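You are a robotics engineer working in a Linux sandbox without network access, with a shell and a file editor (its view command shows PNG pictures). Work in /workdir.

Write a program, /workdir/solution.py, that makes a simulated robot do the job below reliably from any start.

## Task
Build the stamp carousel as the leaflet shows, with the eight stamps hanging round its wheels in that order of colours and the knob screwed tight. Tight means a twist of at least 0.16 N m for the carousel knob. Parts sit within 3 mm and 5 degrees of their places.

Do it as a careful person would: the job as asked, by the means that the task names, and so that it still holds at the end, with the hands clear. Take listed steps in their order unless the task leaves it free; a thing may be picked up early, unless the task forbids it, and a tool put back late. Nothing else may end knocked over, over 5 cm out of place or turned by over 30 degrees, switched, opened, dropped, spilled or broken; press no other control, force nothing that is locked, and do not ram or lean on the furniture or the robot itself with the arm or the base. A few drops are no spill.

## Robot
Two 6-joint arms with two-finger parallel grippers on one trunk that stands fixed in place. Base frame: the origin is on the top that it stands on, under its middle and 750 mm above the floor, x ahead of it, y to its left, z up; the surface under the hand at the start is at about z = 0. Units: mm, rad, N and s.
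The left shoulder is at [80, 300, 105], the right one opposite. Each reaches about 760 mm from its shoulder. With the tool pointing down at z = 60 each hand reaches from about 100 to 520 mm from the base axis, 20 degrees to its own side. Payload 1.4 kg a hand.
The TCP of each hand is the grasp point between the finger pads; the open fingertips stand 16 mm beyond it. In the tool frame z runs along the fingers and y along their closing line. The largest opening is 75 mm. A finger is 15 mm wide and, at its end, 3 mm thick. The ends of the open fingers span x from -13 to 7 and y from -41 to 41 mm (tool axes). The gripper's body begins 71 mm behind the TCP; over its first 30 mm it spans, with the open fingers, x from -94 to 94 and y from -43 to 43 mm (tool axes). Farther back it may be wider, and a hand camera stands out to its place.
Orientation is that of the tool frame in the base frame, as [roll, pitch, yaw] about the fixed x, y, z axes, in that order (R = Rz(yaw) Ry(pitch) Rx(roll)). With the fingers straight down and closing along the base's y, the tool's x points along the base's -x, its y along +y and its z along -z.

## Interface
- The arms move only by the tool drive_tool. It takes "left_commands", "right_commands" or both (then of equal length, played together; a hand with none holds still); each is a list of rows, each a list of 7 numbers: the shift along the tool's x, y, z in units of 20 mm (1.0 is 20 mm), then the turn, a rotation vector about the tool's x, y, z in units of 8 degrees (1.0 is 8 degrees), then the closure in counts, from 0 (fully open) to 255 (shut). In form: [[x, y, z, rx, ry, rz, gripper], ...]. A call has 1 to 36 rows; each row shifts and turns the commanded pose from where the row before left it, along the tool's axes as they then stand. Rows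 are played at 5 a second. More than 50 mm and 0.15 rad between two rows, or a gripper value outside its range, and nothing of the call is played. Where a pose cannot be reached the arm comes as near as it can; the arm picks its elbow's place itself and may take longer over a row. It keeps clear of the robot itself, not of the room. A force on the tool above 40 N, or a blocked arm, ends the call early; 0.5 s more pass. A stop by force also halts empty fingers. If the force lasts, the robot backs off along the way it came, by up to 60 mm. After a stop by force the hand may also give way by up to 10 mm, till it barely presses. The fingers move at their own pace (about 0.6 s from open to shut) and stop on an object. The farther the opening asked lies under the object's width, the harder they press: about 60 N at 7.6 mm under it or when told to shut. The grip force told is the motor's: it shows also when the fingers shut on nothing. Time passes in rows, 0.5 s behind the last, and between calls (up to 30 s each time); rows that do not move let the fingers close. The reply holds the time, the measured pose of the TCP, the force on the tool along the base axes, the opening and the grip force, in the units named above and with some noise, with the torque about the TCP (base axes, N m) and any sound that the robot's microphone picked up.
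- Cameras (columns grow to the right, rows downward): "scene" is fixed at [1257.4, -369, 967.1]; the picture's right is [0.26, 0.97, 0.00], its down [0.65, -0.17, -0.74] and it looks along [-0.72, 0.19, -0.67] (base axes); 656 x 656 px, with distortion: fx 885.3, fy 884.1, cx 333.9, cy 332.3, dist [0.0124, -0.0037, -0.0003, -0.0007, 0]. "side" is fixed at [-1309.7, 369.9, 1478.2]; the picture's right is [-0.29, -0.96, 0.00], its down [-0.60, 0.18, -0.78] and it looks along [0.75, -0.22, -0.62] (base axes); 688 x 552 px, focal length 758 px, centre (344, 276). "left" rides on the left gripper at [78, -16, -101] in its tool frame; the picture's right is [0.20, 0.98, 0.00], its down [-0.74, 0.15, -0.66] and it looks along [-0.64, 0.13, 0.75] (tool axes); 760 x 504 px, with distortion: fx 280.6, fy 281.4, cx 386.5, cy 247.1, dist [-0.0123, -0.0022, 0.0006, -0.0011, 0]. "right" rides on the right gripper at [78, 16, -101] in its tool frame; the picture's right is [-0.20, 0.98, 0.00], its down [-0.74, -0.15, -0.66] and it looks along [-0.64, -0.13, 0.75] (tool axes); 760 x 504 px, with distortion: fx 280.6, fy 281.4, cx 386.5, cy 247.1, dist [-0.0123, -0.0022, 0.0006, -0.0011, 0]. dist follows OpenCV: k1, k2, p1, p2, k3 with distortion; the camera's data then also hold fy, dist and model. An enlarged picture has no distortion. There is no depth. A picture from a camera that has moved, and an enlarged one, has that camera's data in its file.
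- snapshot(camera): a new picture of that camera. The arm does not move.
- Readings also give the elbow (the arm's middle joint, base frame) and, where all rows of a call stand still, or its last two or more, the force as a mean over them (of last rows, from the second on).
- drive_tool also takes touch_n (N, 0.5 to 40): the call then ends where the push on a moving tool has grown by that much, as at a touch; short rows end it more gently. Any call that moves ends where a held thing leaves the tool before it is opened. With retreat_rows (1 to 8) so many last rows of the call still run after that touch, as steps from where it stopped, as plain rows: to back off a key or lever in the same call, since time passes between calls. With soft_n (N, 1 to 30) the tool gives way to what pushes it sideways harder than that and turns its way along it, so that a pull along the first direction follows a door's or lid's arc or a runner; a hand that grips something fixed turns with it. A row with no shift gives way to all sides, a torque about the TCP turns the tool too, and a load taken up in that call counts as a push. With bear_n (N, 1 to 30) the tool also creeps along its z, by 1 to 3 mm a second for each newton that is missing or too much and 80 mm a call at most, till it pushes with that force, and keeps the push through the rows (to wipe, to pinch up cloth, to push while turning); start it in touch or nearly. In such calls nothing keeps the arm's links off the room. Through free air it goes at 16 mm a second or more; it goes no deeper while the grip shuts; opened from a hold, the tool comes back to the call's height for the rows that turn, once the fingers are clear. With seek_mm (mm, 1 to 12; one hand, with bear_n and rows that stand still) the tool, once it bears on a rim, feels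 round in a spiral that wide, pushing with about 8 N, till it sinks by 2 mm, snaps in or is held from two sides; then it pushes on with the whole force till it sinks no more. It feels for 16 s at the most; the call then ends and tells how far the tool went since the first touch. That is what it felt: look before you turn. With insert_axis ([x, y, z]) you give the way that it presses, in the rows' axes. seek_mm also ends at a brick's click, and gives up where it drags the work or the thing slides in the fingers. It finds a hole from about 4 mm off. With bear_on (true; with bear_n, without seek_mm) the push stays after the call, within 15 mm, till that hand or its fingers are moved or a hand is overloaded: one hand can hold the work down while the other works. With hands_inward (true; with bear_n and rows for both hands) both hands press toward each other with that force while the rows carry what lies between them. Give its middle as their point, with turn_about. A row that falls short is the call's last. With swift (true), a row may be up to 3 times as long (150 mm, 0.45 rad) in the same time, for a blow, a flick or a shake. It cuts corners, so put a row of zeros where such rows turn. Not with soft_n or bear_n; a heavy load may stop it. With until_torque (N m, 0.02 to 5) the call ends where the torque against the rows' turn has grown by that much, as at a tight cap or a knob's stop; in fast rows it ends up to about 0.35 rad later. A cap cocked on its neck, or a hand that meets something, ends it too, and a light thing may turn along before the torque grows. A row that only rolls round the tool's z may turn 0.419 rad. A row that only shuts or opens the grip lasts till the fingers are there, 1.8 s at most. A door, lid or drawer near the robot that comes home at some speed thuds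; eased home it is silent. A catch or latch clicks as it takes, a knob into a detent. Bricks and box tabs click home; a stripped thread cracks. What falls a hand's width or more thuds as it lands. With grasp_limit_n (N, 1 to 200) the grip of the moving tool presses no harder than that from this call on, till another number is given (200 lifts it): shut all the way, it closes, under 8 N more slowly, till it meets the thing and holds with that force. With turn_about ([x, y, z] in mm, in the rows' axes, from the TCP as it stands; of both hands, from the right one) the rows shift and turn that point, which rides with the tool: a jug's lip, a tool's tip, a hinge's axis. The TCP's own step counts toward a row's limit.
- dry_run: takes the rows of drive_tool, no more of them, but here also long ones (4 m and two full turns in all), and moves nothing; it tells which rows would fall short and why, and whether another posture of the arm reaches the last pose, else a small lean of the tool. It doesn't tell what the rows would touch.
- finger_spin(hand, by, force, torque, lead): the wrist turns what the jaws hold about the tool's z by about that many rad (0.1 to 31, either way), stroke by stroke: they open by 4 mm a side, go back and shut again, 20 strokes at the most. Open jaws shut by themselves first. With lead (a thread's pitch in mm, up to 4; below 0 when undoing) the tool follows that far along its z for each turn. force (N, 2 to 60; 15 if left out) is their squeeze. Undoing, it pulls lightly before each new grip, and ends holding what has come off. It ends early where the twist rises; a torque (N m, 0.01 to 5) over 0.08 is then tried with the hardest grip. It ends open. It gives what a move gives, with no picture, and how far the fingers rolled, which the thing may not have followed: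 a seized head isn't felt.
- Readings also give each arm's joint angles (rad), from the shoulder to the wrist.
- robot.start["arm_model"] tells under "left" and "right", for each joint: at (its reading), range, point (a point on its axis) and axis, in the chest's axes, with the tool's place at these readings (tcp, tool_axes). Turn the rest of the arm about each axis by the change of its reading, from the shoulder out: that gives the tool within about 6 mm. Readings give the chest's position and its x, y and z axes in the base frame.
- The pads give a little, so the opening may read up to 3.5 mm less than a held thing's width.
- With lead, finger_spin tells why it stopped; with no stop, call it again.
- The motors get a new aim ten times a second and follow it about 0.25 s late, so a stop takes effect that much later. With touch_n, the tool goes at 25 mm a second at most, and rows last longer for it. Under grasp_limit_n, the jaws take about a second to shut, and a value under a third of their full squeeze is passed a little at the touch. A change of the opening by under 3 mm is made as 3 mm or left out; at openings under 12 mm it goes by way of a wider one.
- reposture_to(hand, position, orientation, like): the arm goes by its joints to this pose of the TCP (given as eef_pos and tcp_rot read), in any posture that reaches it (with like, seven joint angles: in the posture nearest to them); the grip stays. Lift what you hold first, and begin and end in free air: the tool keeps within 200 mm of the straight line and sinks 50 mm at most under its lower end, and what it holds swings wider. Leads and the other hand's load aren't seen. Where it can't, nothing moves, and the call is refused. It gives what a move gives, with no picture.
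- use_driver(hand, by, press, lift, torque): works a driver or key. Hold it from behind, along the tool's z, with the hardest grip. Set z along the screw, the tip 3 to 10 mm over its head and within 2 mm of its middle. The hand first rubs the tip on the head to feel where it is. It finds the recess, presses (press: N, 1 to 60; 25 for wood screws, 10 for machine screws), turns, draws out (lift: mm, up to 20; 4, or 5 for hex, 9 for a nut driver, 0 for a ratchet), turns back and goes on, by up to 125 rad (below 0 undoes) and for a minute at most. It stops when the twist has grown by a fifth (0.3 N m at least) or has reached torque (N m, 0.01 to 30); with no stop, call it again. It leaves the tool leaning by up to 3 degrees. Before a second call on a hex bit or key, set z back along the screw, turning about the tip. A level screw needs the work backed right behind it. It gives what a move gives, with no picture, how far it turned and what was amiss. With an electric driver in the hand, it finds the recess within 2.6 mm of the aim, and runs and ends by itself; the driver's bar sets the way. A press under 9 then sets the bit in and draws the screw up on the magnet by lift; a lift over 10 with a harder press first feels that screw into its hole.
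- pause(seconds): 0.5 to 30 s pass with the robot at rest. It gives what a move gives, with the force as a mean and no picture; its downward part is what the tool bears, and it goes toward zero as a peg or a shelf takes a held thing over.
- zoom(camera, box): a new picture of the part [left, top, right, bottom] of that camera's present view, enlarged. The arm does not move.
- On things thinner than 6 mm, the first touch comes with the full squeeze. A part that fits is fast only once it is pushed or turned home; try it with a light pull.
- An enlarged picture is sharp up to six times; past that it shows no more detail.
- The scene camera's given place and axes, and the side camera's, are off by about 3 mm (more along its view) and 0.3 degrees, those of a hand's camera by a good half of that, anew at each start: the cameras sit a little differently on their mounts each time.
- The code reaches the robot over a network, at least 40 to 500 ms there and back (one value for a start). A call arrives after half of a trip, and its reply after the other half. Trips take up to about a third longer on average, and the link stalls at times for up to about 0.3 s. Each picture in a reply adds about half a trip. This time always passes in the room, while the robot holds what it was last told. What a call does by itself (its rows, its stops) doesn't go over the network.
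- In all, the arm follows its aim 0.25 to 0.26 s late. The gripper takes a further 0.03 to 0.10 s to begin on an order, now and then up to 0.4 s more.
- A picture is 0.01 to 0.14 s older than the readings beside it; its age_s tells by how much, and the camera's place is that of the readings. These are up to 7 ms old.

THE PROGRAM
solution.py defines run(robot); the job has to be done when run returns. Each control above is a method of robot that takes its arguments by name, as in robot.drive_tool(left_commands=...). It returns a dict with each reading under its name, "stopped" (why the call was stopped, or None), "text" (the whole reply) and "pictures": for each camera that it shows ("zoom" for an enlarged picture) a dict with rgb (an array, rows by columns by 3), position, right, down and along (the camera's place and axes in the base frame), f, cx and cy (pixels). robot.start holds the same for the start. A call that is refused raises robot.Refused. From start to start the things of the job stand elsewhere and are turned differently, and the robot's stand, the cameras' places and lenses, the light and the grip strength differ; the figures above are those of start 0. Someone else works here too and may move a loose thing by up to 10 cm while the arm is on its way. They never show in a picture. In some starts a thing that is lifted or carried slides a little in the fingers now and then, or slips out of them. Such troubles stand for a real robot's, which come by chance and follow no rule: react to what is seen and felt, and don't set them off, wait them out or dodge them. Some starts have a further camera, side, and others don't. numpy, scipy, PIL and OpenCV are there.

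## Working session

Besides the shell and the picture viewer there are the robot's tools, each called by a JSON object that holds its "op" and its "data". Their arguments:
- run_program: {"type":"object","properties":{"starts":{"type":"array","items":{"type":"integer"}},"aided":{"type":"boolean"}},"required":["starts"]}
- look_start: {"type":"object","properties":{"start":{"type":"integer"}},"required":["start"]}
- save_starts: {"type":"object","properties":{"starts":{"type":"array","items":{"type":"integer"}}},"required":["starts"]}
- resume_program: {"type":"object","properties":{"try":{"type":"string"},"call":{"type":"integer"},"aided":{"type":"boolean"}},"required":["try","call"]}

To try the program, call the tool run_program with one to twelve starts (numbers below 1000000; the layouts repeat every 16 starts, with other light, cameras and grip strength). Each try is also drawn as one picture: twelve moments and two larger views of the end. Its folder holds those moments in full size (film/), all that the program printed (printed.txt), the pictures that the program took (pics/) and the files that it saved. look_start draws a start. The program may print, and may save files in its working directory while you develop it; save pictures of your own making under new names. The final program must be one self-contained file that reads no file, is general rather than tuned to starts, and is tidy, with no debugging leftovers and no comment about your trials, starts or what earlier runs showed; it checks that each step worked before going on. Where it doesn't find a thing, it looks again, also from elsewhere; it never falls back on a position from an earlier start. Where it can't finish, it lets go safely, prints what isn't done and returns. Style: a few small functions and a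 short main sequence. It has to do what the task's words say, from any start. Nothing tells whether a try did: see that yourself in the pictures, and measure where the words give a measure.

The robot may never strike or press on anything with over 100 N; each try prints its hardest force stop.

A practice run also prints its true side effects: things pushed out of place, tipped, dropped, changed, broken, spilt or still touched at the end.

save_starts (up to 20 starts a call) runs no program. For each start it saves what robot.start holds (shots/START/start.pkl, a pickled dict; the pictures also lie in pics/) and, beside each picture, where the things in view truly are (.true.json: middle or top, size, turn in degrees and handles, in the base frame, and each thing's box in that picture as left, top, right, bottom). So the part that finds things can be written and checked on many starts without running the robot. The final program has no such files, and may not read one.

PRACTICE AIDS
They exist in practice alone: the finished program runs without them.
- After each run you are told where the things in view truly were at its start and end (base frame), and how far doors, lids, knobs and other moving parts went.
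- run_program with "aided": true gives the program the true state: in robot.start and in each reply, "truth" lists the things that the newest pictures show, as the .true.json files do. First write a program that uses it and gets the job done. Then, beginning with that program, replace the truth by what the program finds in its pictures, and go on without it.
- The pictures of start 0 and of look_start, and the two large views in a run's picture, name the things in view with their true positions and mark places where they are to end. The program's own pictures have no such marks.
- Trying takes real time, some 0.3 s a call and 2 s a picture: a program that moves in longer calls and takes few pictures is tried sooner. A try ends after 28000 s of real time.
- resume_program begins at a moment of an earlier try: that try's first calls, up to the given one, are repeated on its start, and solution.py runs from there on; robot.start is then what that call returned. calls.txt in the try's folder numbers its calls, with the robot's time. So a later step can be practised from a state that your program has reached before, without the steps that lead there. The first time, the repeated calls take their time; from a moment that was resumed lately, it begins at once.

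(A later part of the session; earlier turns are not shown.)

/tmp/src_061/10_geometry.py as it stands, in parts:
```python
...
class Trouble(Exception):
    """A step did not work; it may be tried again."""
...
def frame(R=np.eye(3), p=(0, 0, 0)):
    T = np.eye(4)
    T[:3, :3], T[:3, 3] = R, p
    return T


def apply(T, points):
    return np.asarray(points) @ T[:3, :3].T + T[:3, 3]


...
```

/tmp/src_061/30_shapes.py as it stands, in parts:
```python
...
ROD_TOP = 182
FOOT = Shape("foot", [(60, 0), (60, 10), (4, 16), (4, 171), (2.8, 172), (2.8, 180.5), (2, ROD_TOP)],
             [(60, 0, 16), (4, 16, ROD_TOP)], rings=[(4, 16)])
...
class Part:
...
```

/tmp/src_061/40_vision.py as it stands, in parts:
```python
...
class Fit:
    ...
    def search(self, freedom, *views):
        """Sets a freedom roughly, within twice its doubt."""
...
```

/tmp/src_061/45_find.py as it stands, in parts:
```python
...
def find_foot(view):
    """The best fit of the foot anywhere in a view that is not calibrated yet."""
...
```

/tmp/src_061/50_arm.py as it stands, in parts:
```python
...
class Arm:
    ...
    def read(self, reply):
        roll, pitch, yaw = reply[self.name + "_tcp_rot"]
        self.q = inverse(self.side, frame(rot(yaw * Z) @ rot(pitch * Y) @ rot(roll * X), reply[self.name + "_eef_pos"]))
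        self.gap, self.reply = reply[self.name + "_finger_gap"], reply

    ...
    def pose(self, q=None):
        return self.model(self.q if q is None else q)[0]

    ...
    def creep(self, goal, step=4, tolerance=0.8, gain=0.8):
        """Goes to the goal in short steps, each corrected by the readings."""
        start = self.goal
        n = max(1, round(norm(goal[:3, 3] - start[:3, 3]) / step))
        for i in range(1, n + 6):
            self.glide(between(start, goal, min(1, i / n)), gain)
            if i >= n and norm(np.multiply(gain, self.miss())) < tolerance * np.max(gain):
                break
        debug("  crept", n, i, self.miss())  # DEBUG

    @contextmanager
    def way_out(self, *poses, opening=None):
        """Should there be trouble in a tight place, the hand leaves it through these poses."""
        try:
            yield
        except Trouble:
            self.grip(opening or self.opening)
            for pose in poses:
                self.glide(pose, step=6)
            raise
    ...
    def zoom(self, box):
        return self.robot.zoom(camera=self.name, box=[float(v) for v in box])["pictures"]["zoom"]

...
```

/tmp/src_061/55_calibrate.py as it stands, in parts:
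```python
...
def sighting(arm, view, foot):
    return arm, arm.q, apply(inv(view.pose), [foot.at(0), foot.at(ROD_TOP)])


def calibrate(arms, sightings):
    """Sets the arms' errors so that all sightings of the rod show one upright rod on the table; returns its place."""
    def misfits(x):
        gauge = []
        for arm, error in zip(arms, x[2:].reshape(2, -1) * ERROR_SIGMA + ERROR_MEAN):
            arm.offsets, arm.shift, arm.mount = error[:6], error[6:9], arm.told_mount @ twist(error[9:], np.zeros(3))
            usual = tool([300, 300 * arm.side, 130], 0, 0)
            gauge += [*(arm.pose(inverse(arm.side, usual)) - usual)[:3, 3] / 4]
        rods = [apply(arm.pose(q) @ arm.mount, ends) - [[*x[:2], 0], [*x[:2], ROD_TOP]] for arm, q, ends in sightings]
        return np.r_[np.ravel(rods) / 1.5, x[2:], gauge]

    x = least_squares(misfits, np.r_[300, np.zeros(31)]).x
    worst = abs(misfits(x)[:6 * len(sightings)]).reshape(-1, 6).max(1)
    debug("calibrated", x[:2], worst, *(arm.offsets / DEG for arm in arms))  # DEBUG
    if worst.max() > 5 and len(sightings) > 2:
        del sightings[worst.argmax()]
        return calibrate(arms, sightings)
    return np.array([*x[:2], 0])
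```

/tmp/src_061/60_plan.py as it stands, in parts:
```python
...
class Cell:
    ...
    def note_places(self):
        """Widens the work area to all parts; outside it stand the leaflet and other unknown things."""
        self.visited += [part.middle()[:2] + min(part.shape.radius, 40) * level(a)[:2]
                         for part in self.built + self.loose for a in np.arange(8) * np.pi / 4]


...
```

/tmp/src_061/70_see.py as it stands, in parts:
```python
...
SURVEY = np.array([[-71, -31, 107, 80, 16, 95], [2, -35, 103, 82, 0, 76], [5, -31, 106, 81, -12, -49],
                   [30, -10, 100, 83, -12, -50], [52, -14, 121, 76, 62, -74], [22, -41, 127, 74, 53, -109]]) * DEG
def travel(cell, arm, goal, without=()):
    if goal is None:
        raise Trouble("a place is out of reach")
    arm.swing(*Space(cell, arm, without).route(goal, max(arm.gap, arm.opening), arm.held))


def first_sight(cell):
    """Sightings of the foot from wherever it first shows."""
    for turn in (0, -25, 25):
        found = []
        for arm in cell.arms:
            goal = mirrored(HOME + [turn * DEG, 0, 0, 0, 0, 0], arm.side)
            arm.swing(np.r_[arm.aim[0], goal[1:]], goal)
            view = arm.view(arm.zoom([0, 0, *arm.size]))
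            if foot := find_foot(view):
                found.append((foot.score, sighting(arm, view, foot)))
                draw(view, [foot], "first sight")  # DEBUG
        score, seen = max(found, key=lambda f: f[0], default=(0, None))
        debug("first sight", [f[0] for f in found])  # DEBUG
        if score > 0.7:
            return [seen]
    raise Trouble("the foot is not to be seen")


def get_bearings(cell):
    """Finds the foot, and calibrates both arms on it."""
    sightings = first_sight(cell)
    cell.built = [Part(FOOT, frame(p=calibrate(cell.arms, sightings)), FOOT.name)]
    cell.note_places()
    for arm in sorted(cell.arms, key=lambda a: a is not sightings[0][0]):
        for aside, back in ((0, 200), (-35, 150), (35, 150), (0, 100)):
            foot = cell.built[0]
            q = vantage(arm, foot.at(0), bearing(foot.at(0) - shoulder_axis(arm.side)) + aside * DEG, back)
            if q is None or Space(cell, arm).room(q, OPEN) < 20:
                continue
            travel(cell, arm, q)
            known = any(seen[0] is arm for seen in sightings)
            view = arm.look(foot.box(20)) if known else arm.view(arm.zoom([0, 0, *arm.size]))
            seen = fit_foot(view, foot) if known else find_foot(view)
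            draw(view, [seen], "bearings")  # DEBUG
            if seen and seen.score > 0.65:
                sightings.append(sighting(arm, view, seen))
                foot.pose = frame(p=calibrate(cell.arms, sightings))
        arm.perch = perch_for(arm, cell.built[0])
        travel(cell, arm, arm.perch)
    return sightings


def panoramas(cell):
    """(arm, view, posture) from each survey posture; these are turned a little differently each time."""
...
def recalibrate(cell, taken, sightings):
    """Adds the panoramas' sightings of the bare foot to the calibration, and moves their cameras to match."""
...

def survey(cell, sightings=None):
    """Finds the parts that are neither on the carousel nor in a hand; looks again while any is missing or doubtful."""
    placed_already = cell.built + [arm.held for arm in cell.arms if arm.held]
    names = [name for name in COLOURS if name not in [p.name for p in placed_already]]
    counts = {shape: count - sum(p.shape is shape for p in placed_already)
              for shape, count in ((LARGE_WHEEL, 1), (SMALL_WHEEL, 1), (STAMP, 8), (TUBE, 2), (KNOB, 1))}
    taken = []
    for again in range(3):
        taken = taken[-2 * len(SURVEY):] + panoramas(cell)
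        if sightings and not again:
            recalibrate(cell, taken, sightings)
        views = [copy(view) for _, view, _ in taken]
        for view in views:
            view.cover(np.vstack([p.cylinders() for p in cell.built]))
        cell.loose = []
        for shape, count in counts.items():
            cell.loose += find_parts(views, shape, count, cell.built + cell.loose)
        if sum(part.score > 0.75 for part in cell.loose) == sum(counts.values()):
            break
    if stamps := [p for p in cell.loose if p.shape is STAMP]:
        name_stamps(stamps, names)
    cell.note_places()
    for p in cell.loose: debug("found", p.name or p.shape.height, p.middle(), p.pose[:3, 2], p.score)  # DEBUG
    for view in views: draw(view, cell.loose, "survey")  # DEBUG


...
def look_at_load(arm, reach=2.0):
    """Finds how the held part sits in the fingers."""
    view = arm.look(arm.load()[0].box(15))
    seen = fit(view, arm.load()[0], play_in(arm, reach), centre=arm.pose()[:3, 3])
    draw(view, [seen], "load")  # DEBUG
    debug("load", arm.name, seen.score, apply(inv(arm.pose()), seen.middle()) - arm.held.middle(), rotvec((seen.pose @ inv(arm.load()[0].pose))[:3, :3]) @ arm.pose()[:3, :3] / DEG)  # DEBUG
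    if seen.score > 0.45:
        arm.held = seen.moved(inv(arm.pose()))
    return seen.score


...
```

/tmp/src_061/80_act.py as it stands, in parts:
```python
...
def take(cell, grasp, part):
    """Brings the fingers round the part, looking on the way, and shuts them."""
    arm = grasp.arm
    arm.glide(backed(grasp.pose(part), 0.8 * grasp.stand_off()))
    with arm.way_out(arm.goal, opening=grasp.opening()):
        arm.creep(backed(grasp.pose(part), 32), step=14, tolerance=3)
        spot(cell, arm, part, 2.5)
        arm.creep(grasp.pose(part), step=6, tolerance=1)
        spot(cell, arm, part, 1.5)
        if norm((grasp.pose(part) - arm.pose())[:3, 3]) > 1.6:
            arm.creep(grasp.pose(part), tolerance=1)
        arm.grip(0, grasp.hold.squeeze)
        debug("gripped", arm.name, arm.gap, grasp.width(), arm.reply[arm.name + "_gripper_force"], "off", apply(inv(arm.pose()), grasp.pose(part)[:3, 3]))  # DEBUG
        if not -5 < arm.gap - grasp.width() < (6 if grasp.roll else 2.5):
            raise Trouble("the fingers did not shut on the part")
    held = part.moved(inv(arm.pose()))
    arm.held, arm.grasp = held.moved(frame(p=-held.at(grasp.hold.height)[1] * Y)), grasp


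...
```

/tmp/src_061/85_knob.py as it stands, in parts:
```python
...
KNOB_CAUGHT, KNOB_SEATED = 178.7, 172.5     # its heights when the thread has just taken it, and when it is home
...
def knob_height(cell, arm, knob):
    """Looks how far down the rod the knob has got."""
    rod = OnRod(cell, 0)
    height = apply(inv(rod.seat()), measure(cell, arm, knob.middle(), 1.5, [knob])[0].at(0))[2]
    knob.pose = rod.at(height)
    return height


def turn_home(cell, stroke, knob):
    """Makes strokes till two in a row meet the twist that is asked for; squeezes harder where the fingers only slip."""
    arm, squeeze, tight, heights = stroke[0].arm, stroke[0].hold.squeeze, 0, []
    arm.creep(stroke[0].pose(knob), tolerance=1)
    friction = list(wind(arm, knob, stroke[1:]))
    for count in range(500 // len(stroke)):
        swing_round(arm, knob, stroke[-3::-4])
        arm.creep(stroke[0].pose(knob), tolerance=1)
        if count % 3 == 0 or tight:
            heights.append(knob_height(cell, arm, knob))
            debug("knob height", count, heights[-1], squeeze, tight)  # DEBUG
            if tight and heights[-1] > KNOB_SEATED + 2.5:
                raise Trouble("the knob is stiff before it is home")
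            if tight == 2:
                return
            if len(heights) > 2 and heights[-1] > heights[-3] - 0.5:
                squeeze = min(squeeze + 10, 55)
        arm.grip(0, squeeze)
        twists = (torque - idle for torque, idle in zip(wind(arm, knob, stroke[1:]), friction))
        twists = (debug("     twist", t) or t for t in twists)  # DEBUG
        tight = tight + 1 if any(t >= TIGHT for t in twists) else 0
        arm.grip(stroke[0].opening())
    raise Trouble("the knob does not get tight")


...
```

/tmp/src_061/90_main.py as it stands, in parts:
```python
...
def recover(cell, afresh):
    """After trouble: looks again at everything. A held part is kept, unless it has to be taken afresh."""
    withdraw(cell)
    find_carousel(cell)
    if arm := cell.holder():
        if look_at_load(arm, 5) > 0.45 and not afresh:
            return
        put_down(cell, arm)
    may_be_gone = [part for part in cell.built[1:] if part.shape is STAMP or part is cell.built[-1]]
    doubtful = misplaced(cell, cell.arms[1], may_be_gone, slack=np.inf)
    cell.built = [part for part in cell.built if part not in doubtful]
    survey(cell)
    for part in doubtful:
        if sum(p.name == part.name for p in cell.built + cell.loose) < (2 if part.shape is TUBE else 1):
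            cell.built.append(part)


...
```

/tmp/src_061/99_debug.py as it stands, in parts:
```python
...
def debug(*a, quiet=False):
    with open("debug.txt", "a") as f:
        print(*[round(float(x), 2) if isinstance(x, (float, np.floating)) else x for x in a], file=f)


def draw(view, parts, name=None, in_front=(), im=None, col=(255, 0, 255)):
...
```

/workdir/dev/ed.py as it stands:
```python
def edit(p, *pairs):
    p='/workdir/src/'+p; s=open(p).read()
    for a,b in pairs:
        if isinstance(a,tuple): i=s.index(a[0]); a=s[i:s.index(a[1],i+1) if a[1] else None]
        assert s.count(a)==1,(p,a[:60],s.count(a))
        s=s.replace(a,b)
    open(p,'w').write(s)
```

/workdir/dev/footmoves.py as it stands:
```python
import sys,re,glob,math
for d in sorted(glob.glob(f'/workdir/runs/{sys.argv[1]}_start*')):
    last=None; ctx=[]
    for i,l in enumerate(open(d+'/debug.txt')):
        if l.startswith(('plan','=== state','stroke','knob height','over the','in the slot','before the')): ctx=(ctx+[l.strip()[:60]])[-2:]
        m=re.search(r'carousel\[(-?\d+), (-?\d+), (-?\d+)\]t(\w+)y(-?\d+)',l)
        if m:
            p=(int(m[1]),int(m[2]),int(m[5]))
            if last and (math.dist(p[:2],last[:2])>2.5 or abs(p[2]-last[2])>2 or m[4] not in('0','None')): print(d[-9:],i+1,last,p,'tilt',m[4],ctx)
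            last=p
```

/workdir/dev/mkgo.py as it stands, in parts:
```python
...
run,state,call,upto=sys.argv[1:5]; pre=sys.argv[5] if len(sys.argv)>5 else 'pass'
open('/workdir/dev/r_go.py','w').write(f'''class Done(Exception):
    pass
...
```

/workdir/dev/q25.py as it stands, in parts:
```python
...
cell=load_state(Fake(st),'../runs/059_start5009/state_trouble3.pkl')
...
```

```bash
cd /workdir && grep -n "^stroke" runs/061_start6007/debug.txt; sed -n 745,900p runs/061_start6007/debug.txt | cut -c1-200 | awk '/twist/{printf "%s ", $2; next}{print}' | cut -c1-230
```

```text
532:stroke left 35.0 13
0.03 0.1 0.01 0.04 0.04 0.06 0.07 0.01   crept 2 2 [-0.22 -0.06 -0.04]
measure left [0.82 0.86 0.   0.  ] [0.1] [0.02] [-0.3 -0.1  0.1  0.  -0.   0. ] [ 3.9 -2.5  3.5  0.4 -0.1  1. ]
   truth carousel[313, -3, 91]t0y-93 spacer[313, -3, 123]t0y78 large[313, -2, 84]t0y-21 urgent[294, -51, 65]t1y-83 shipped[354, -35, 65]t0y-95 checked[358, 27, 65]t0y-91 draft[299, 48, 65]t0y-64 void[
   CHECK knob 0.89 0.74 [ 0.26  0.13 -0.91] [-0.12  1.03  0.  ]
knob height 15 173.62 25 0
0.07 0.02 0.04 0.03 0.02 0.07 0.02 0.03 0.05 0.06 0.04 0.01   crept 2 2 [ 0.19 -0.05 -0.66]
0.08 0.02 0.05 0.03 0.07 0.12 0.03 0.06 0.06 0.04 0.05 0.01   crept 2 4 [-0.11  0.94  0.14]
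0.07 0.03 0.03 0.08 0.03 0.05 0.01 0.04 0.08 0.09 0.11 0.08   crept 2 2 [ 0.08 -0.24 -0.55]
AGAIN 0.33
measure left [0.79 0.79 0.   0.  ] [-10.85] [-10.61] [-8.4  5.6  0.1 -0.   0.  -0. ] [ 4.  -2.3  3.4  0.5 -0.2  0.7]
   truth carousel[304, 3, 91]t0y-104 spacer[304, 2, 123]t0y67 large[305, 3, 84]t0y-32 urgent[277, -41, 65]t1y-93 shipped[338, -37, 65]t0y-106 checked[354, 23, 65]t0y-102 draft[301, 55, 65]t0y-75 void[
   CHECK knob 0.92 0.81 [ 0.35  0.   -1.12] [-0.52  0.74 -0.  ]
knob height 18 172.54 25 0
0.24 0.29   crept 2 2 [ 0.73 -0.56  0.33]
measure left [0.91 0.85 0.   0.  ] [-0.15] [-0.46] [-0.3 -0.6  0.2  0.   0.  -0. ] [ 3.8 -2.2  3.6  0.5 -0.2  1. ]
   truth carousel[304, 3, 91]t0y-104 spacer[304, 2, 123]t0y67 large[305, 3, 84]t0y-32 urgent[277, -41, 65]t1y-93 shipped[338, -37, 65]t0y-106 checked[354, 23, 65]t0y-102 draft[301, 55, 65]t0y-75 void[
   CHECK knob 0.89 0.85 [ 0.49  0.1  -0.17] [-0.43  0.89  0.  ]
knob height 19 172.55 25 1
0.23 0.07 0.42   crept 2 2 [ 0.84 -0.45  0.08]
measure left [0.89 0.83 0.   0.  ] [-0.01] [0.02] [ 0.   0.1 -0.1 -0.   0.   0. ] [ 3.8 -2.3  3.7  0.5 -0.2  0.9]
   truth carousel[304, 3, 91]t0y-104 spacer[304, 2, 123]t0y67 large[305, 3, 84]t0y-32 urgent[277, -41, 65]t1y-93 shipped[338, -37, 65]t0y-106 checked[354, 22, 65]t0y-102 draft[301, 55, 65]t0y-75 void[
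   CHECK knob 0.9 0.81 [ 0.5  0.1 -0.2] [-0.36  0.87 -0.  ]
knob height 20 172.29 25 2
route left 1 59.47
measure left [0.84 0.84 0.   0.  ] [0.36] [0.34] [ 4.  -4.2  2.9 -0.3  0.5  0. ] [ 0.3  1.8  2.8  0.8 -0.4  0.6]
   truth carousel[304, 3, 91]t0y-104 spacer[304, 2, 123]t0y67 large[305, 3, 84]t0y-32 urgent[277, -41, 65]t1y-93 shipped[338, -37, 65]t0y-106 checked[354, 22, 65]t0y-102 draft[301, 55, 65]t0y-75 void[
   CHECK red 0.82 0.9 [-0.12  0.3   0.16] [ 1.01 -0.52 -0.01]
   CHECK yellow 0.9 0.81 [ 0.13 -0.01  0.23] [-0.87 -0.67  0.01]
   CHECK blue 0.44 0.93 [ 0.74  0.11 -0.3 ] [ 0.29 -0.36 -0.  ]
   CHECK green 1.0 0.38 [0.23 0.69 0.21] [-0.09  0.47 -0.  ]
   CHECK black 0.85 0.88 [-0.41  0.09  0.59] [ 0.4  -0.21 -0.  ]
   CHECK orange 0.74 0.82 [-0.22 -0.01  0.32] [ 0.14 -0.87 -0.3 ]
   CHECK purple 0.87 0.95 [-0.34  0.39  0.19] [ 0.17 -0.25 -0.3 ]
   CHECK white 0.87 0.78 [ 0.86 -0.33 -0.12] [ 0.36  0.11 -0.3 ]
```

```bash
cd /workdir && cat > dev/tw.py <<'EOF'
import sys,re,glob
for d in sorted(g for a in sys.argv[1:] for g in glob.glob(f'/workdir/runs/{a}_start*')):
    L=open(d+'/debug.txt').read().splitlines()
    ks=[i for i,l in enumerate(L) if l.startswith('stroke')]
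    if not ks: continue
    out=[];cur=[];foot=None
    for l in L[ks[-1]:]:
        if 'twist' in l: cur.append(l.split()[1])
        else:
            if cur: out.append('['+' '.join(cur[-5:])+f']{len(cur)}'); cur=[]
            m=re.search(r'carousel\[(-?\d+), (-?\d+), (-?\d+)\]t(\w+)y(-?\d+)',l)
            k=re.search(r'carousel\[[^\]]*\]t\w+y(-?\d+).*carousel\[[^\]]*\]t\w+y(-?\d+)',l)
            if m: out.append(f'F{m[5]}'+(f'K{k[2]}' if k else ''))
            if l.startswith('knob height'): out.append('h'+l.split()[3])
    print(d[-13:],L[ks[-1]],' '.join(out[-13:]))
EOF
python3 dev/tw.py 055 059 061
```

```text
055_start4006 stroke right 35.0 13 h173.71 [0.09 0.08 0.07 0.03 -0.01]12 [0.0 0.02 0.01 -0.02 -0.03]12 [0.05 0.08 0.03 0.09 0.16]12 F-57K53 h172.83 [0.25]1 F-57K46 h172.63 [0.34]1 F-57K39 h172.56 F-57K39
055_start4008 stroke right 45.0 13 h173.76 [0.05 0.02 0.03 0.05 0.0]12 [0.04 0.0 -0.01 0.03 0.03]12 [0.08 0.01 0.01 0.05 0.04]12 F-68K150 h172.56 [0.02 0.09 0.17 0.05 0.27]5 F-68K116 h172.81 [0.22 0.41]2 F-68K105 h172.43 F-68K105
055_start4013 stroke right 35.0 13 h173.9 [0.04 0.04 0.01 0.03 0.05]12 [0.1 0.02 0.01 -0.01 0.02]12 [0.07 0.03 0.03 0.03 0.15]12 F132K-15 h172.58 [0.17 0.28]2 F132K-30 h172.62 [0.12 0.18 0.34]3 F132K-37 h172.57 F132K-37
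055_start4014 stroke left 45.0 13 h173.88 [0.03 0.05 -0.01 0.05 0.02]12 [0.05 0.08 0.03 0.0 0.03]12 [0.07 0.07 -0.01 0.04 0.14]12 F152K15 h172.18 [0.21 0.02 0.18 0.28]4 F152K0 h172.69 [0.4]1 F152K-4 h172.31 F152K-4
059_start5008 stroke right 40.0 13 h174.19 [0.01 0.04 0.03 0.06 0.07]12 [0.04 0.0 0.04 0.09 0.05]12 [-0.03 0.0 0.07 0.1 0.19]12 F-147K104 h172.18 [0.14 0.1 0.17 0.28]4 F-147K88 h172.88 [0.33]1 F-147K88 h172.5 F-147K88
059_start5011 stroke right 40.0 13 h173.39 [-0.04 0.01 0.03 -0.03 0.04]12 [0.03 0.03 0.07 -0.01 0.01]12 [0.05 0.06 0.09 0.02 0.04]12 F-144K39 h172.78 [0.04 0.19 0.28]3 F-144K10 h172.69 [0.18 0.18 0.12 0.35]4 F-150K0 h172.72 F-150K0
059_start5012 stroke left 25.0 11 [0.04 0.1 0.05 0.04 0.02]10 [0.03 0.04 0.06 -0.01 0.01]10 [0.04 0.12 0.04 0.01 -0.04]10 F-177K-119 h173.03 [0.05 0.08 0.04 0.18 0.09]10 [0.07 0.17 0.28]3 F-177K140 h172.52 [0.26]1 F-177K136 h172.9 F-177K136
059_start5014 stroke right 35.0 13 h173.93 [0.06 0.07 -0.01 0.09 0.04]12 [0.02 -0.03 0.06 0.01 0.05]12 [-0.02 0.01 0.05 0.05 0.1]12 F-57K142 h173.02 [0.15 0.28]2 F-57K125 h172.82 [0.38]1 F-57K118 h172.86 F-57K118
059_start5019 stroke left 30.0 13 h173.53 [0.02 0.05 0.0 0.03 0.04]12 [0.0 -0.02 -0.01 0.03 0.0]12 [0.02 0.01 0.06 0.18 0.15]12 F86K124 h172.58 [0.28]1 F86K116 h172.32 [0.35]1 F86K110 h172.47 F86K110
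061_start6002 stroke right 35.0 13 h173.78 [0.03 -0.02 0.03 0.06 -0.02]12 [0.05 0.04 0.03 0.05 -0.03]12 [0.02 0.0 0.04 -0.01 -0.02]12 F-47K-55 h172.95 [0.07 0.09 0.2 0.27]4 F-47K-92 h172.16 [0.25]1 F-47K-97 h172.87 F-47K-97
061_start6004 stroke left 25.0 11 h173.98 [-0.01 0.08 -0.01 0.0 0.05]10 [-0.02 0.01 0.01 0.06 0.05]10 [0.0 0.03 0.03 0.07 0.06]10 F-177K-134 h172.88 [-0.01 0.01 0.04 0.1 0.25]7 F-177K157 h172.46 [0.16 0.24 0.39]3 F-177K149 h172.88 F-177K149
061_start6005 stroke right 40.0 13 h173.87 [-0.01 0.07 0.04 0.08 0.07]12 [-0.04 0.06 0.08 0.03 0.06]12 [0.02 0.04 0.09 0.17 0.2]12 F-137K5 h172.19 [0.28]1 F-137K-3 h173.22 [0.5]1 F-137K-7 h172.37 F-137K-7
061_start6007 stroke left 35.0 13 h173.62 [0.03 0.05 0.06 0.04 0.01]12 [0.06 0.06 0.04 0.05 0.01]12 [0.04 0.08 0.09 0.11 0.08]12 F-104K-14 h172.54 [0.24 0.29]2 F-104K-29 h172.55 [0.23 0.07 0.42]3 F-104K-31 h172.29 F-104K-31
061_start6009 stroke left 30.0 13 [0.0 -0.01 0.08 -0.03 0.0]12 [-0.04 0.01 0.06 -0.02 -0.03]12 F-80K-26 h173.76 [-0.03 0.05 0.06 0.01 -0.03]12 [0.01 0.06 0.07 -0.01 -0.05]12 [-0.01 0.03 0.17 0.16 0.28]12 F-80K-24 h172.77 [0.3]1 F-80K-29 h172.28 F-80K-29
061_start6013 stroke right 35.0 13 h173.8 [0.09 -0.02 -0.02 0.04 0.07]12 [0.05 0.0 -0.03 0.05 0.05]12 [0.08 0.02 0.03 0.06 0.12]12 F132K-27 h172.75 [0.22 -0.01 0.21 0.26]4 F132K-48 h172.5 [0.41]1 F132K-48 h173.05 F132K-48
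061_start6015 stroke right 35.0 13 h173.91 [0.04 0.02 0.01 -0.04 0.04]12 [0.06 0.08 0.02 0.01 0.02]12 [0.07 0.06 0.03 0.01 0.12]12 F-40K22 h172.5 [0.04 0.19 0.23 0.38]4 F-40K-1 h172.92 [0.48]1 F-40K-1 h171.83 F-40K-1
```

```bash
cd /workdir && cat > /tmp/e1.py <<'EOF'
import sys; sys.path.insert(0,'/workdir/dev')
from ed import edit
edit('50_arm.py',
('''    @contextmanager
    def way_out(''','''    def touch_up(self, goal):
        """Creeps to the goal, unless the hand is as good as there."""
        if norm((goal - self.pose())[:3, 3]) > 1.6:
            self.creep(goal, tolerance=1)

    @contextmanager
    def way_out('''))
edit('80_act.py',
('''        if norm((grasp.pose(part) - arm.pose())[:3, 3]) > 1.6:
            arm.creep(grasp.pose(part), tolerance=1)
''','''        arm.touch_up(grasp.pose(part))
'''))
edit('85_knob.py',
('''    for count in range(500 // len(stroke)):
''','''    for _ in range(500 // len(stroke)):
'''),
('''        if count % 3 == 0 or tight:
            heights.append(knob_height(cell, arm, knob))
            debug("knob height", count, heights[-1], squeeze, tight)  # DEBUG
            if tight and heights[-1] > KNOB_SEATED + 2.5:
                raise Trouble("the knob is stiff before it is home")
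            if tight == 2:
                return
            if len(heights) > 2 and heights[-1] > heights[-3] - 0.5:
                squeeze = min(squeeze + 10, 55)
''','''        heights.append(knob_height(cell, arm, knob))
        debug("knob height", len(heights), heights[-1], squeeze, tight)  # DEBUG
        if tight and heights[-1] > KNOB_SEATED + 2.5:
            raise Trouble("the knob is stiff before it is home")
        if tight == 2:
            return
        if len(heights) > 6 and heights[-1] > heights[-7] - 0.5:
            squeeze = min(squeeze + 4, 55)
        arm.touch_up(stroke[0].pose(knob))
'''))
edit('55_calibrate.py',
('''def calibrate(arms, sightings):''','''def rod_ends(seen):
    arm, q, ends = seen
    return apply(arm.pose(q) @ arm.mount, ends)


def calibrate(arms, sightings):'''),
('''        rods = [apply(arm.pose(q) @ arm.mount, ends) - [[*x[:2], 0], [*x[:2], ROD_TOP]] for arm, q, ends in sightings]
''','''        rods = [rod_ends(seen) - [[*x[:2], 0], [*x[:2], ROD_TOP]] for seen in sightings]
'''))
edit('70_see.py',
('''def first_sight(cell):
    """Sightings of the foot from wherever it first shows."""
''','''def glance(arm):
    """(score, sighting) of the foot, wherever it shows in the arm's whole picture."""
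    view = arm.view(arm.zoom([0, 0, *arm.size]))
    foot = find_foot(view)
    draw(view, [foot], "glance")  # DEBUG
    return (foot.score, sighting(arm, view, foot)) if foot else (0, None)


def first_sight(cell):
    """A sighting of the foot from wherever it first shows."""
'''),
('''            view = arm.view(arm.zoom([0, 0, *arm.size]))
            if foot := find_foot(view):
                found.append((foot.score, sighting(arm, view, foot)))
                draw(view, [foot], "first sight")  # DEBUG
        score, seen = max(found, key=lambda f: f[0], default=(0, None))
''','''            found.append(glance(arm))
        score, seen = max(found, key=lambda f: f[0])
'''),
('''            return [seen]
''','''            return seen
'''),
('''def get_bearings(cell):
    """Finds the foot, and calibrates both arms on it."""
    sightings = first_sight(cell)
    cell.built = [Part(FOOT, frame(p=calibrate(cell.arms, sightings)), FOOT.name)]
    cell.note_places()
    for arm in sorted(cell.arms, key=lambda a: a is not sightings[0][0]):
''','''def look_round_foot(cell, first):
    """Calibrates both arms on sightings of the foot from several sides, and returns these."""
    sightings = [first]
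    cell.built = [Part(FOOT, frame(p=calibrate(cell.arms, sightings)), FOOT.name)]
    cell.note_places()
    for arm in sorted(cell.arms, key=lambda a: a is not first[0]):
'''),
('''def survey(cell, sightings=None):
    """Finds the parts that are neither on the carousel nor in a hand; looks again while any is missing or doubtful."""
''','''def stayed(cell, first):
    """Whether the foot shows as it did at first sight, from the same posture."""
    arm, q, _ = first
    travel(cell, arm, q)
    score, seen = glance(arm)
    travel(cell, arm, arm.perch)
    debug("stayed", score, seen and rod_ends(seen) - rod_ends(first))  # DEBUG
    return score > 0.5 and norm((rod_ends(seen) - rod_ends(first)).mean(0)[:2]) < 7


def get_bearings(cell):
    """Finds the foot and calibrates the arms on it, anew if it was moved meanwhile. Returns panoramas of the table."""
    for again in range(3):
        first = first_sight(cell)
        sightings = look_round_foot(cell, first)
        taken = panoramas(cell)
        if again == 2 or stayed(cell, first):
            recalibrate(cell, taken, sightings)
            return taken
        calibrate(cell.arms, [first])


def survey(cell, taken):
    """Finds the loose parts in the panoramas, and takes more of these while any part is missing or doubtful."""
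'''),
('''    taken = []
    for again in range(3):
        taken = taken[-2 * len(SURVEY):] + panoramas(cell)
        if sightings and not again:
            recalibrate(cell, taken, sightings)
''','''    for again in range(3):
        if again:
            taken = taken[-2 * len(SURVEY):] + panoramas(cell)
'''))
edit('90_main.py',
('''    survey(cell)
''','''    survey(cell, panoramas(cell))
'''))
EOF
python3 /tmp/e1.py && python3 build.py && python3 dev/undef.py | tail -2; sed -n 12,115p src/70_see.py
```

```text
2209 lines
undefined set()
unused {'load_state', 'run'}

def glance(arm):
    """(score, sighting) of the foot, wherever it shows in the arm's whole picture."""
    view = arm.view(arm.zoom([0, 0, *arm.size]))
    foot = find_foot(view)
    draw(view, [foot], "glance")  # DEBUG
    return (foot.score, sighting(arm, view, foot)) if foot else (0, None)


def first_sight(cell):
    """A sighting of the foot from wherever it first shows."""
    for turn in (0, -25, 25):
        found = []
        for arm in cell.arms:
            goal = mirrored(HOME + [turn * DEG, 0, 0, 0, 0, 0], arm.side)
            arm.swing(np.r_[arm.aim[0], goal[1:]], goal)
            found.append(glance(arm))
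        score, seen = max(found, key=lambda f: f[0])
        debug("first sight", [f[0] for f in found])  # DEBUG
        if score > 0.7:
            return seen
    raise Trouble("the foot is not to be seen")


def look_round_foot(cell, first):
    """Calibrates both arms on sightings of the foot from several sides, and returns these."""
    sightings = [first]
    cell.built = [Part(FOOT, frame(p=calibrate(cell.arms, sightings)), FOOT.name)]
    cell.note_places()
    for arm in sorted(cell.arms, key=lambda a: a is not first[0]):
        for aside, back in ((0, 200), (-35, 150), (35, 150), (0, 100)):
            foot = cell.built[0]
            q = vantage(arm, foot.at(0), bearing(foot.at(0) - shoulder_axis(arm.side)) + aside * DEG, back)
            if q is None or Space(cell, arm).room(q, OPEN) < 20:
                continue
            travel(cell, arm, q)
            known = any(seen[0] is arm for seen in sightings)
            view = arm.look(foot.box(20)) if known else arm.view(arm.zoom([0, 0, *arm.size]))
            seen = fit_foot(view, foot) if known else find_foot(view)
            draw(view, [seen], "bearings")  # DEBUG
            if seen and seen.score > 0.65:
                sightings.append(sighting(arm, view, seen))
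                foot.pose = frame(p=calibrate(cell.arms, sightings))
        arm.perch = perch_for(arm, cell.built[0])
        travel(cell, arm, arm.perch)
    return sightings


def panoramas(cell):
    """(arm, view, posture) from each survey posture; these are turned a little differently each time."""
    taken, turn = [], next(cell.survey_turns)
    for arm in cell.arms:
        for q in SURVEY + [turn, 0, 0, 0, 0, 0]:
            if Space(cell, arm).room(mirrored(q, arm.side), OPEN, arm.held) > 15:
                travel(cell, arm, mirrored(q, arm.side))
                taken.append((arm, arm.panorama(), arm.q))
        travel(cell, arm, arm.perch)
    return taken


def recalibrate(cell, taken, sightings):
    """Adds the panoramas' sightings of the bare foot to the calibration, and moves their cameras to match."""
    foot = cell.built[0]
    for arm, view, q in taken:
        if view.sees(foot.at(np.array([[0], [100]]))).all() and (seen := fit_foot(view, foot)).score > 0.7:
            sightings.append((arm, q, sighting(arm, view, seen)[2]))
    foot.pose = frame(p=calibrate(cell.arms, sightings))
    for arm, view, q in taken:
        view.pose = arm.pose(q) @ arm.mount


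def stayed(cell, first):
    """Whether the foot shows as it did at first sight, from the same posture."""
    arm, q, _ = first
    travel(cell, arm, q)
    score, seen = glance(arm)
    travel(cell, arm, arm.perch)
    debug("stayed", score, seen and rod_ends(seen) - rod_ends(first))  # DEBUG
    return score > 0.5 and norm((rod_ends(seen) - rod_ends(first)).mean(0)[:2]) < 7


def get_bearings(cell):
    """Finds the foot and calibrates the arms on it, anew if it was moved meanwhile. Returns panoramas of the table."""
    for again in range(3):
        first = first_sight(cell)
        sightings = look_round_foot(cell, first)
        taken = panoramas(cell)
        if again == 2 or stayed(cell, first):
            recalibrate(cell, taken, sightings)
            return taken
        calibrate(cell.arms, [first])


def survey(cell, taken):
    """Finds the loose parts in the panoramas, and takes more of these while any part is missing or doubtful."""
    placed_already = cell.built + [arm.held for arm in cell.arms if arm.held]
    names = [name for name in COLOURS if name not in [p.name for p in placed_already]]
    counts = {shape: count - sum(p.shape is shape for p in placed_already)
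              for shape, count in ((LARGE_WHEEL, 1), (SMALL_WHEEL, 1), (STAMP, 8), (TUBE, 2), (KNOB, 1))}
    for again in range(3):
        if again:
            taken = taken[-2 * len(SURVEY):] + panoramas(cell)
        views = [copy(view) for _, view, _ in taken]
        for view in views:
```

```bash
cd /workdir
rm -rf /tmp/src_062 && cp -r src /tmp/src_062; python3 -c "print([(s,s%16) for s in (6010,7008,7009,7010,7011,7014,7016,7019,7020,7022)])"
```

```text
[(6010, 10), (7008, 0), (7009, 1), (7010, 2), (7011, 3), (7014, 6), (7016, 8), (7019, 11), (7020, 12), (7022, 14)]
```

{"op": "run_program", "data": {"starts": [6010,7008,7009,7010,7011,7014,7016,7019,7020,7022], "aided": true}}

```text
start 6010: the simulator could not run this start; take another

start 7008: the simulator could not run this start; take another

start 7009: the simulator could not run this start; take another

start 7010: the simulator could not run this start; take another

start 7011: the program ran to its end; ended at 1850 s after 1292 calls; force stops 0; side effects: none; picture: runs/062_start7011/film.png
truly, at the start (base frame, mm): carousel foot middle [339.0, -49.0, 91.0], turned -143.0 degrees; spacer tube middle [141.0, 8.0, 36.0], turned 114.0 degrees; large stamp wheel middle [253.0, 147.0, 19.0], turned -45.0 degrees; urgent stamp middle [455.0, -228.0, 43.0], turned -44.0 degrees; shipped stamp middle [173.0, -25.0, 43.0], turned -45.0 degrees; checked stamp middle [456.0, -320.0, 43.0], turned -44.0 degrees; draft stamp middle [62.0, 145.0, 35.0], turned -60.0 degrees; void stamp middle [163.0, 89.0, 43.0], turned 83.0 degrees; spacer tube middle [527.0, -340.0, 36.0], turned -44.0 degrees; small stamp wheel middle [599.0, -131.0, 19.0], turned 41.0 degrees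; filed stamp middle [219.0, 21.0, 43.0], turned -45.0 degrees; received stamp middle [409.0, -274.0, 43.0], turned -44.0 degrees; export stamp middle [655.0, -234.0, 43.0], turned -9.0 degrees; carousel knob middle [595.0, -280.0, 20.0], turned -44.0 degrees; tape roll middle [403.0, 382.0, 24.0], turned -135.0 degrees; right stamp board middle [533.0, -241.0, 12.0], turned -44.0 degrees
truly, at the end (base frame, mm): carousel foot middle [341.0, -48.0, 91.0], turned -145.0 degrees; spacer tube middle [342.0, -48.0, 123.0], turned 84.0 degrees; large stamp wheel middle [342.0, -48.0, 84.0], turned -67.0 degrees; urgent stamp middle [368.0, -4.0, 65.0], turned -4.0 degrees; shipped stamp middle [307.0, -9.0, 65.0], turned -22.0 degrees; checked stamp middle [294.0, -69.0, 65.0], turned -18.0 degrees; draft stamp middle [346.0, -100.0, 65.0], turned -141.0 degrees; void stamp middle [392.0, -60.0, 65.0], turned 111.0 degrees; spacer tube middle [341.0, -48.0, 46.0], turned 10.0 degrees; small stamp wheel middle [341.0, -48.0, 161.0], turned 29.0 degrees; filed stamp middle [362.0, -15.0, 142.0], turned -65.0 degrees; received stamp middle [302.0, -47.0, 142.0], turned -35.0 degrees; export stamp middle [360.0, -82.0, 142.0], turned 63.0 degrees; carousel knob middle [341.0, -48.0, 185.0], turned 4.0 degrees; left stamp board middle [205.0, 99.0, 12.0], turned -45.0 degrees; tape roll middle [403.0, 382.0, 24.0], turned -135.0 degrees
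The carousel is built and its knob is tight.

start 7014: the simulator could not run this start; take another

start 7016: the simulator could not run this start; take another

start 7019: the simulator could not run this start; take another

start 7020: the program did not end by itself; ended at 124 s after 67 calls; force stops 0; side effects: none; picture: runs/062_start7020/film.png
truly, at the start (base frame, mm): carousel foot middle [335.0, 8.0, 91.0], turned -80.0 degrees; spacer tube middle [200.0, 269.0, 36.0], turned -151.0 degrees; large stamp wheel middle [397.0, 184.0, 19.0], turned -98.0 degrees; urgent stamp middle [259.0, -163.0, 43.0], turned -90.0 degrees; shipped stamp middle [205.0, 160.0, 43.0], turned -90.0 degrees; checked stamp middle [450.0, -393.0, 14.0], turned -10.0 degrees; draft stamp middle [254.0, 247.0, 43.0], turned -155.0 degrees; void stamp middle [205.0, 225.0, 43.0], turned -90.0 degrees; spacer tube middle [228.0, -292.0, 36.0], turned -90.0 degrees; small stamp wheel middle [403.0, -214.0, 19.0], turned 8.0 degrees; filed stamp middle [270.0, 160.0, 43.0], turned -90.0 degrees; received stamp middle [194.0, -162.0, 43.0], turned -90.0 degrees; export stamp middle [258.0, -228.0, 43.0], turned -90.0 degrees; carousel knob middle [386.0, -380.0, 12.0], turned 32.0 degrees; left stamp board middle [315.0, 225.0, 12.0], turned -90.0 degrees; right stamp board middle [303.0, -228.0, 12.0], turned -90.0 degrees
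truly, at the end (base frame, mm): carousel foot middle [335.0, 8.0, 91.0], turned -80.0 degrees; spacer tube middle [200.0, 269.0, 36.0], turned -151.0 degrees; large stamp wheel middle [397.0, 184.0, 19.0], turned -98.0 degrees; urgent stamp middle [259.0, -163.0, 43.0], turned -90.0 degrees; shipped stamp middle [205.0, 160.0, 43.0], turned -90.0 degrees; checked stamp middle [450.0, -393.0, 14.0], turned -10.0 degrees; draft stamp middle [254.0, 247.0, 43.0], turned -155.0 degrees; void stamp middle [205.0, 225.0, 43.0], turned -90.0 degrees; spacer tube middle [228.0, -292.0, 36.0], turned -90.0 degrees; small stamp wheel middle [403.0, -214.0, 19.0], turned 8.0 degrees; filed stamp middle [270.0, 160.0, 43.0], turned -90.0 degrees; received stamp middle [194.0, -162.0, 43.0], turned -90.0 degrees; export stamp middle [258.0, -228.0, 43.0], turned -90.0 degrees; carousel knob middle [386.0, -380.0, 12.0], turned 32.0 degrees; right stamp board middle [303.0, -228.0, 12.0], turned -90.0 degrees; left stamp board middle [315.0, 225.0, 12.0], turned -90.0 degrees

start 7022: the simulator could not run this start; take another
```

```bash
cd /workdir; ls -d runs/062*; for d in runs/062*; do echo $d $(ls $d | tr '\n' ' ' | cut -c1-150); tail -2 $d/debug.txt 2>/dev/null | cut -c1-150; cat $d/printed.txt 2>/dev/null | tail -3; done; free -m; df -h /workdir /tmp | cat; du -sh runs; dmesg 2>/dev/null | tail -5; cat /sys/fs/cgroup/memory.events /sys/fs/cgroup/memory.max /sys/fs/cgroup/memory.peak 2>/dev/null; ps aux --sort=-rss | head -5 | cut -c1-200
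```

```text
runs/062_start6010
runs/062_start7008
runs/062_start7009
runs/062_start7010
runs/062_start7011
runs/062_start7014
runs/062_start7016
runs/062_start7019
runs/062_start7020
runs/062_start7022
runs/062_start6010 dbg debug.txt pics printed.txt solution.py
leaning [0.83 0.81 0.38 0.46 0.43 0.41 0.39 0.36 0.38 0.4  0.29 0.33 0.39 0.42]
candidates 55.0 (0, np.float64(27.5)) [1.   0.99 0.14 0.33 0.28 0.25 0.15]
runs/062_start7008 dbg debug.txt pics printed.txt solution.py
candidates 69.0 (1.631882850614698, 13.8) [0.46 0.39 0.88 0.37 0.43 0.44 0.44 0.36 0.26 0.25 0.31 0.38]
candidates 55.0 (0, np.float64(27.5)) [1.   1.   0.28 0.15 0.33 0.2  0.25]
runs/062_start7009 dbg debug.txt pics printed.txt solution.py
candidates 69.0 (0, np.float64(34.5)) [0.96 0.92 0.91 0.95 0.9  0.94 0.79 0.15 0.21 0.29 0.27 0.49 0.27]
candidates 69.0 (1.631882850614698, 13.8) [0.4  0.85 0.44 0.39 0.36 0.34 0.23 0.08 0.31 0.32 0.22 0.24 0.19 0.29]
runs/062_start7010 dbg debug.txt pics printed.txt solution.py state_01.pkl
found tube [642.84 -97.91  11.52] [ 0.64  0.77 -0.02] 0.98
found knob [ 700.59 -245.41   14.46] [0. 0. 1.] 1.0
runs/062_start7011 calls.txt dbg debug.txt film film.png pics printed.txt solution.py state_01.pkl state_02.pkl state_03.pkl state_04.pkl state_05.pkl state_06.pkl state
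   CHECK white 0.84 0.9 [-1.07 -0.3   0.32] [0.58 0.13 0.41]
   CHECK purple 0.77 0.83 [ 1.28 -0.69 -0.09] [ 0.2  -0.06  0.42]
The carousel is built and its knob is tight.
runs/062_start7014 dbg debug.txt pics printed.txt solution.py state_01.pkl
found knob [ 666.2  -315.14   14.52] [-0. -0. -1.] 0.98
=== state 01 call 67 time 88.3 131.6 real 735
runs/062_start7016 dbg debug.txt pics printed.txt solution.py
candidates 69.0 (0, np.float64(34.5)) [0.85 0.86 0.91 0.84 0.84 0.86 0.9  0.29 0.18 0.34 0.44 0.25 0.31]
candidates 69.0 (1.631882850614698, 13.8) [0.84 0.48 0.36 0.34 0.15 0.26 0.42 0.39 0.21 0.23 0.47 0.53]
runs/062_start7019 dbg debug.txt pics printed.txt solution.py
candidates 22.0 (0, np.float64(11.0)) [0.92 0.26 0.23 0.27 0.2  0.36]
candidates 69.0 (0, np.float64(34.5)) [0.87 0.92 0.92 0.86 0.95 0.84 0.87 0.28 0.34 0.32 0.3  0.15 0.24]
runs/062_start7020 calls.txt dbg debug.txt film film.png pics printed.txt solution.py
candidates 22.0 (0, np.float64(11.0)) [0.96 0.25 0.19 0.28 0.35 0.18]
candidates 69.0 (0, np.float64(34.5)) [0.89 0.93 0.9  0.84 0.92 0.82 0.76 0.59 0.42 0.24 0.16 0.4  0.33]
runs/062_start7022 dbg debug.txt pics printed.txt solution.py state_01.pkl
found knob [ 593.75 -269.32   16.08] [ 0. -0.  1.] 0.99
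=== state 01 call 67 time 90.5 136.1 real 756
               total        used        free      shared  buff/cache   available
Mem:            3984         376        3480          13         379        3608
Swap:              0           0           0
Filesystem      Size  Used Avail Use% Mounted on
/dev/vda        252G   12G   70G  15% /
/dev/vda        252G   12G   70G  15% /
9.6G	runs
USER       PID %CPU %MEM    VSZ   RSS TTY      STAT START   TIME COMMAND
root         1  0.5  0.3  67336 14900 ?        S<Ll Dec28   6:37 /process_api --firecracker-init --addr 0.0.0.0:2024 --max-ws-buffer-size 32768 --block-local-connections --log-vsock-port 5002 --contro
agent    19764  0.0  0.1   7112  4236 ?        R    00:33   0:00 ps aux --sort=-rss
agent    19766  0.0  0.0   7696  3336 ?        S    00:33   0:00 cut -c1-200
```

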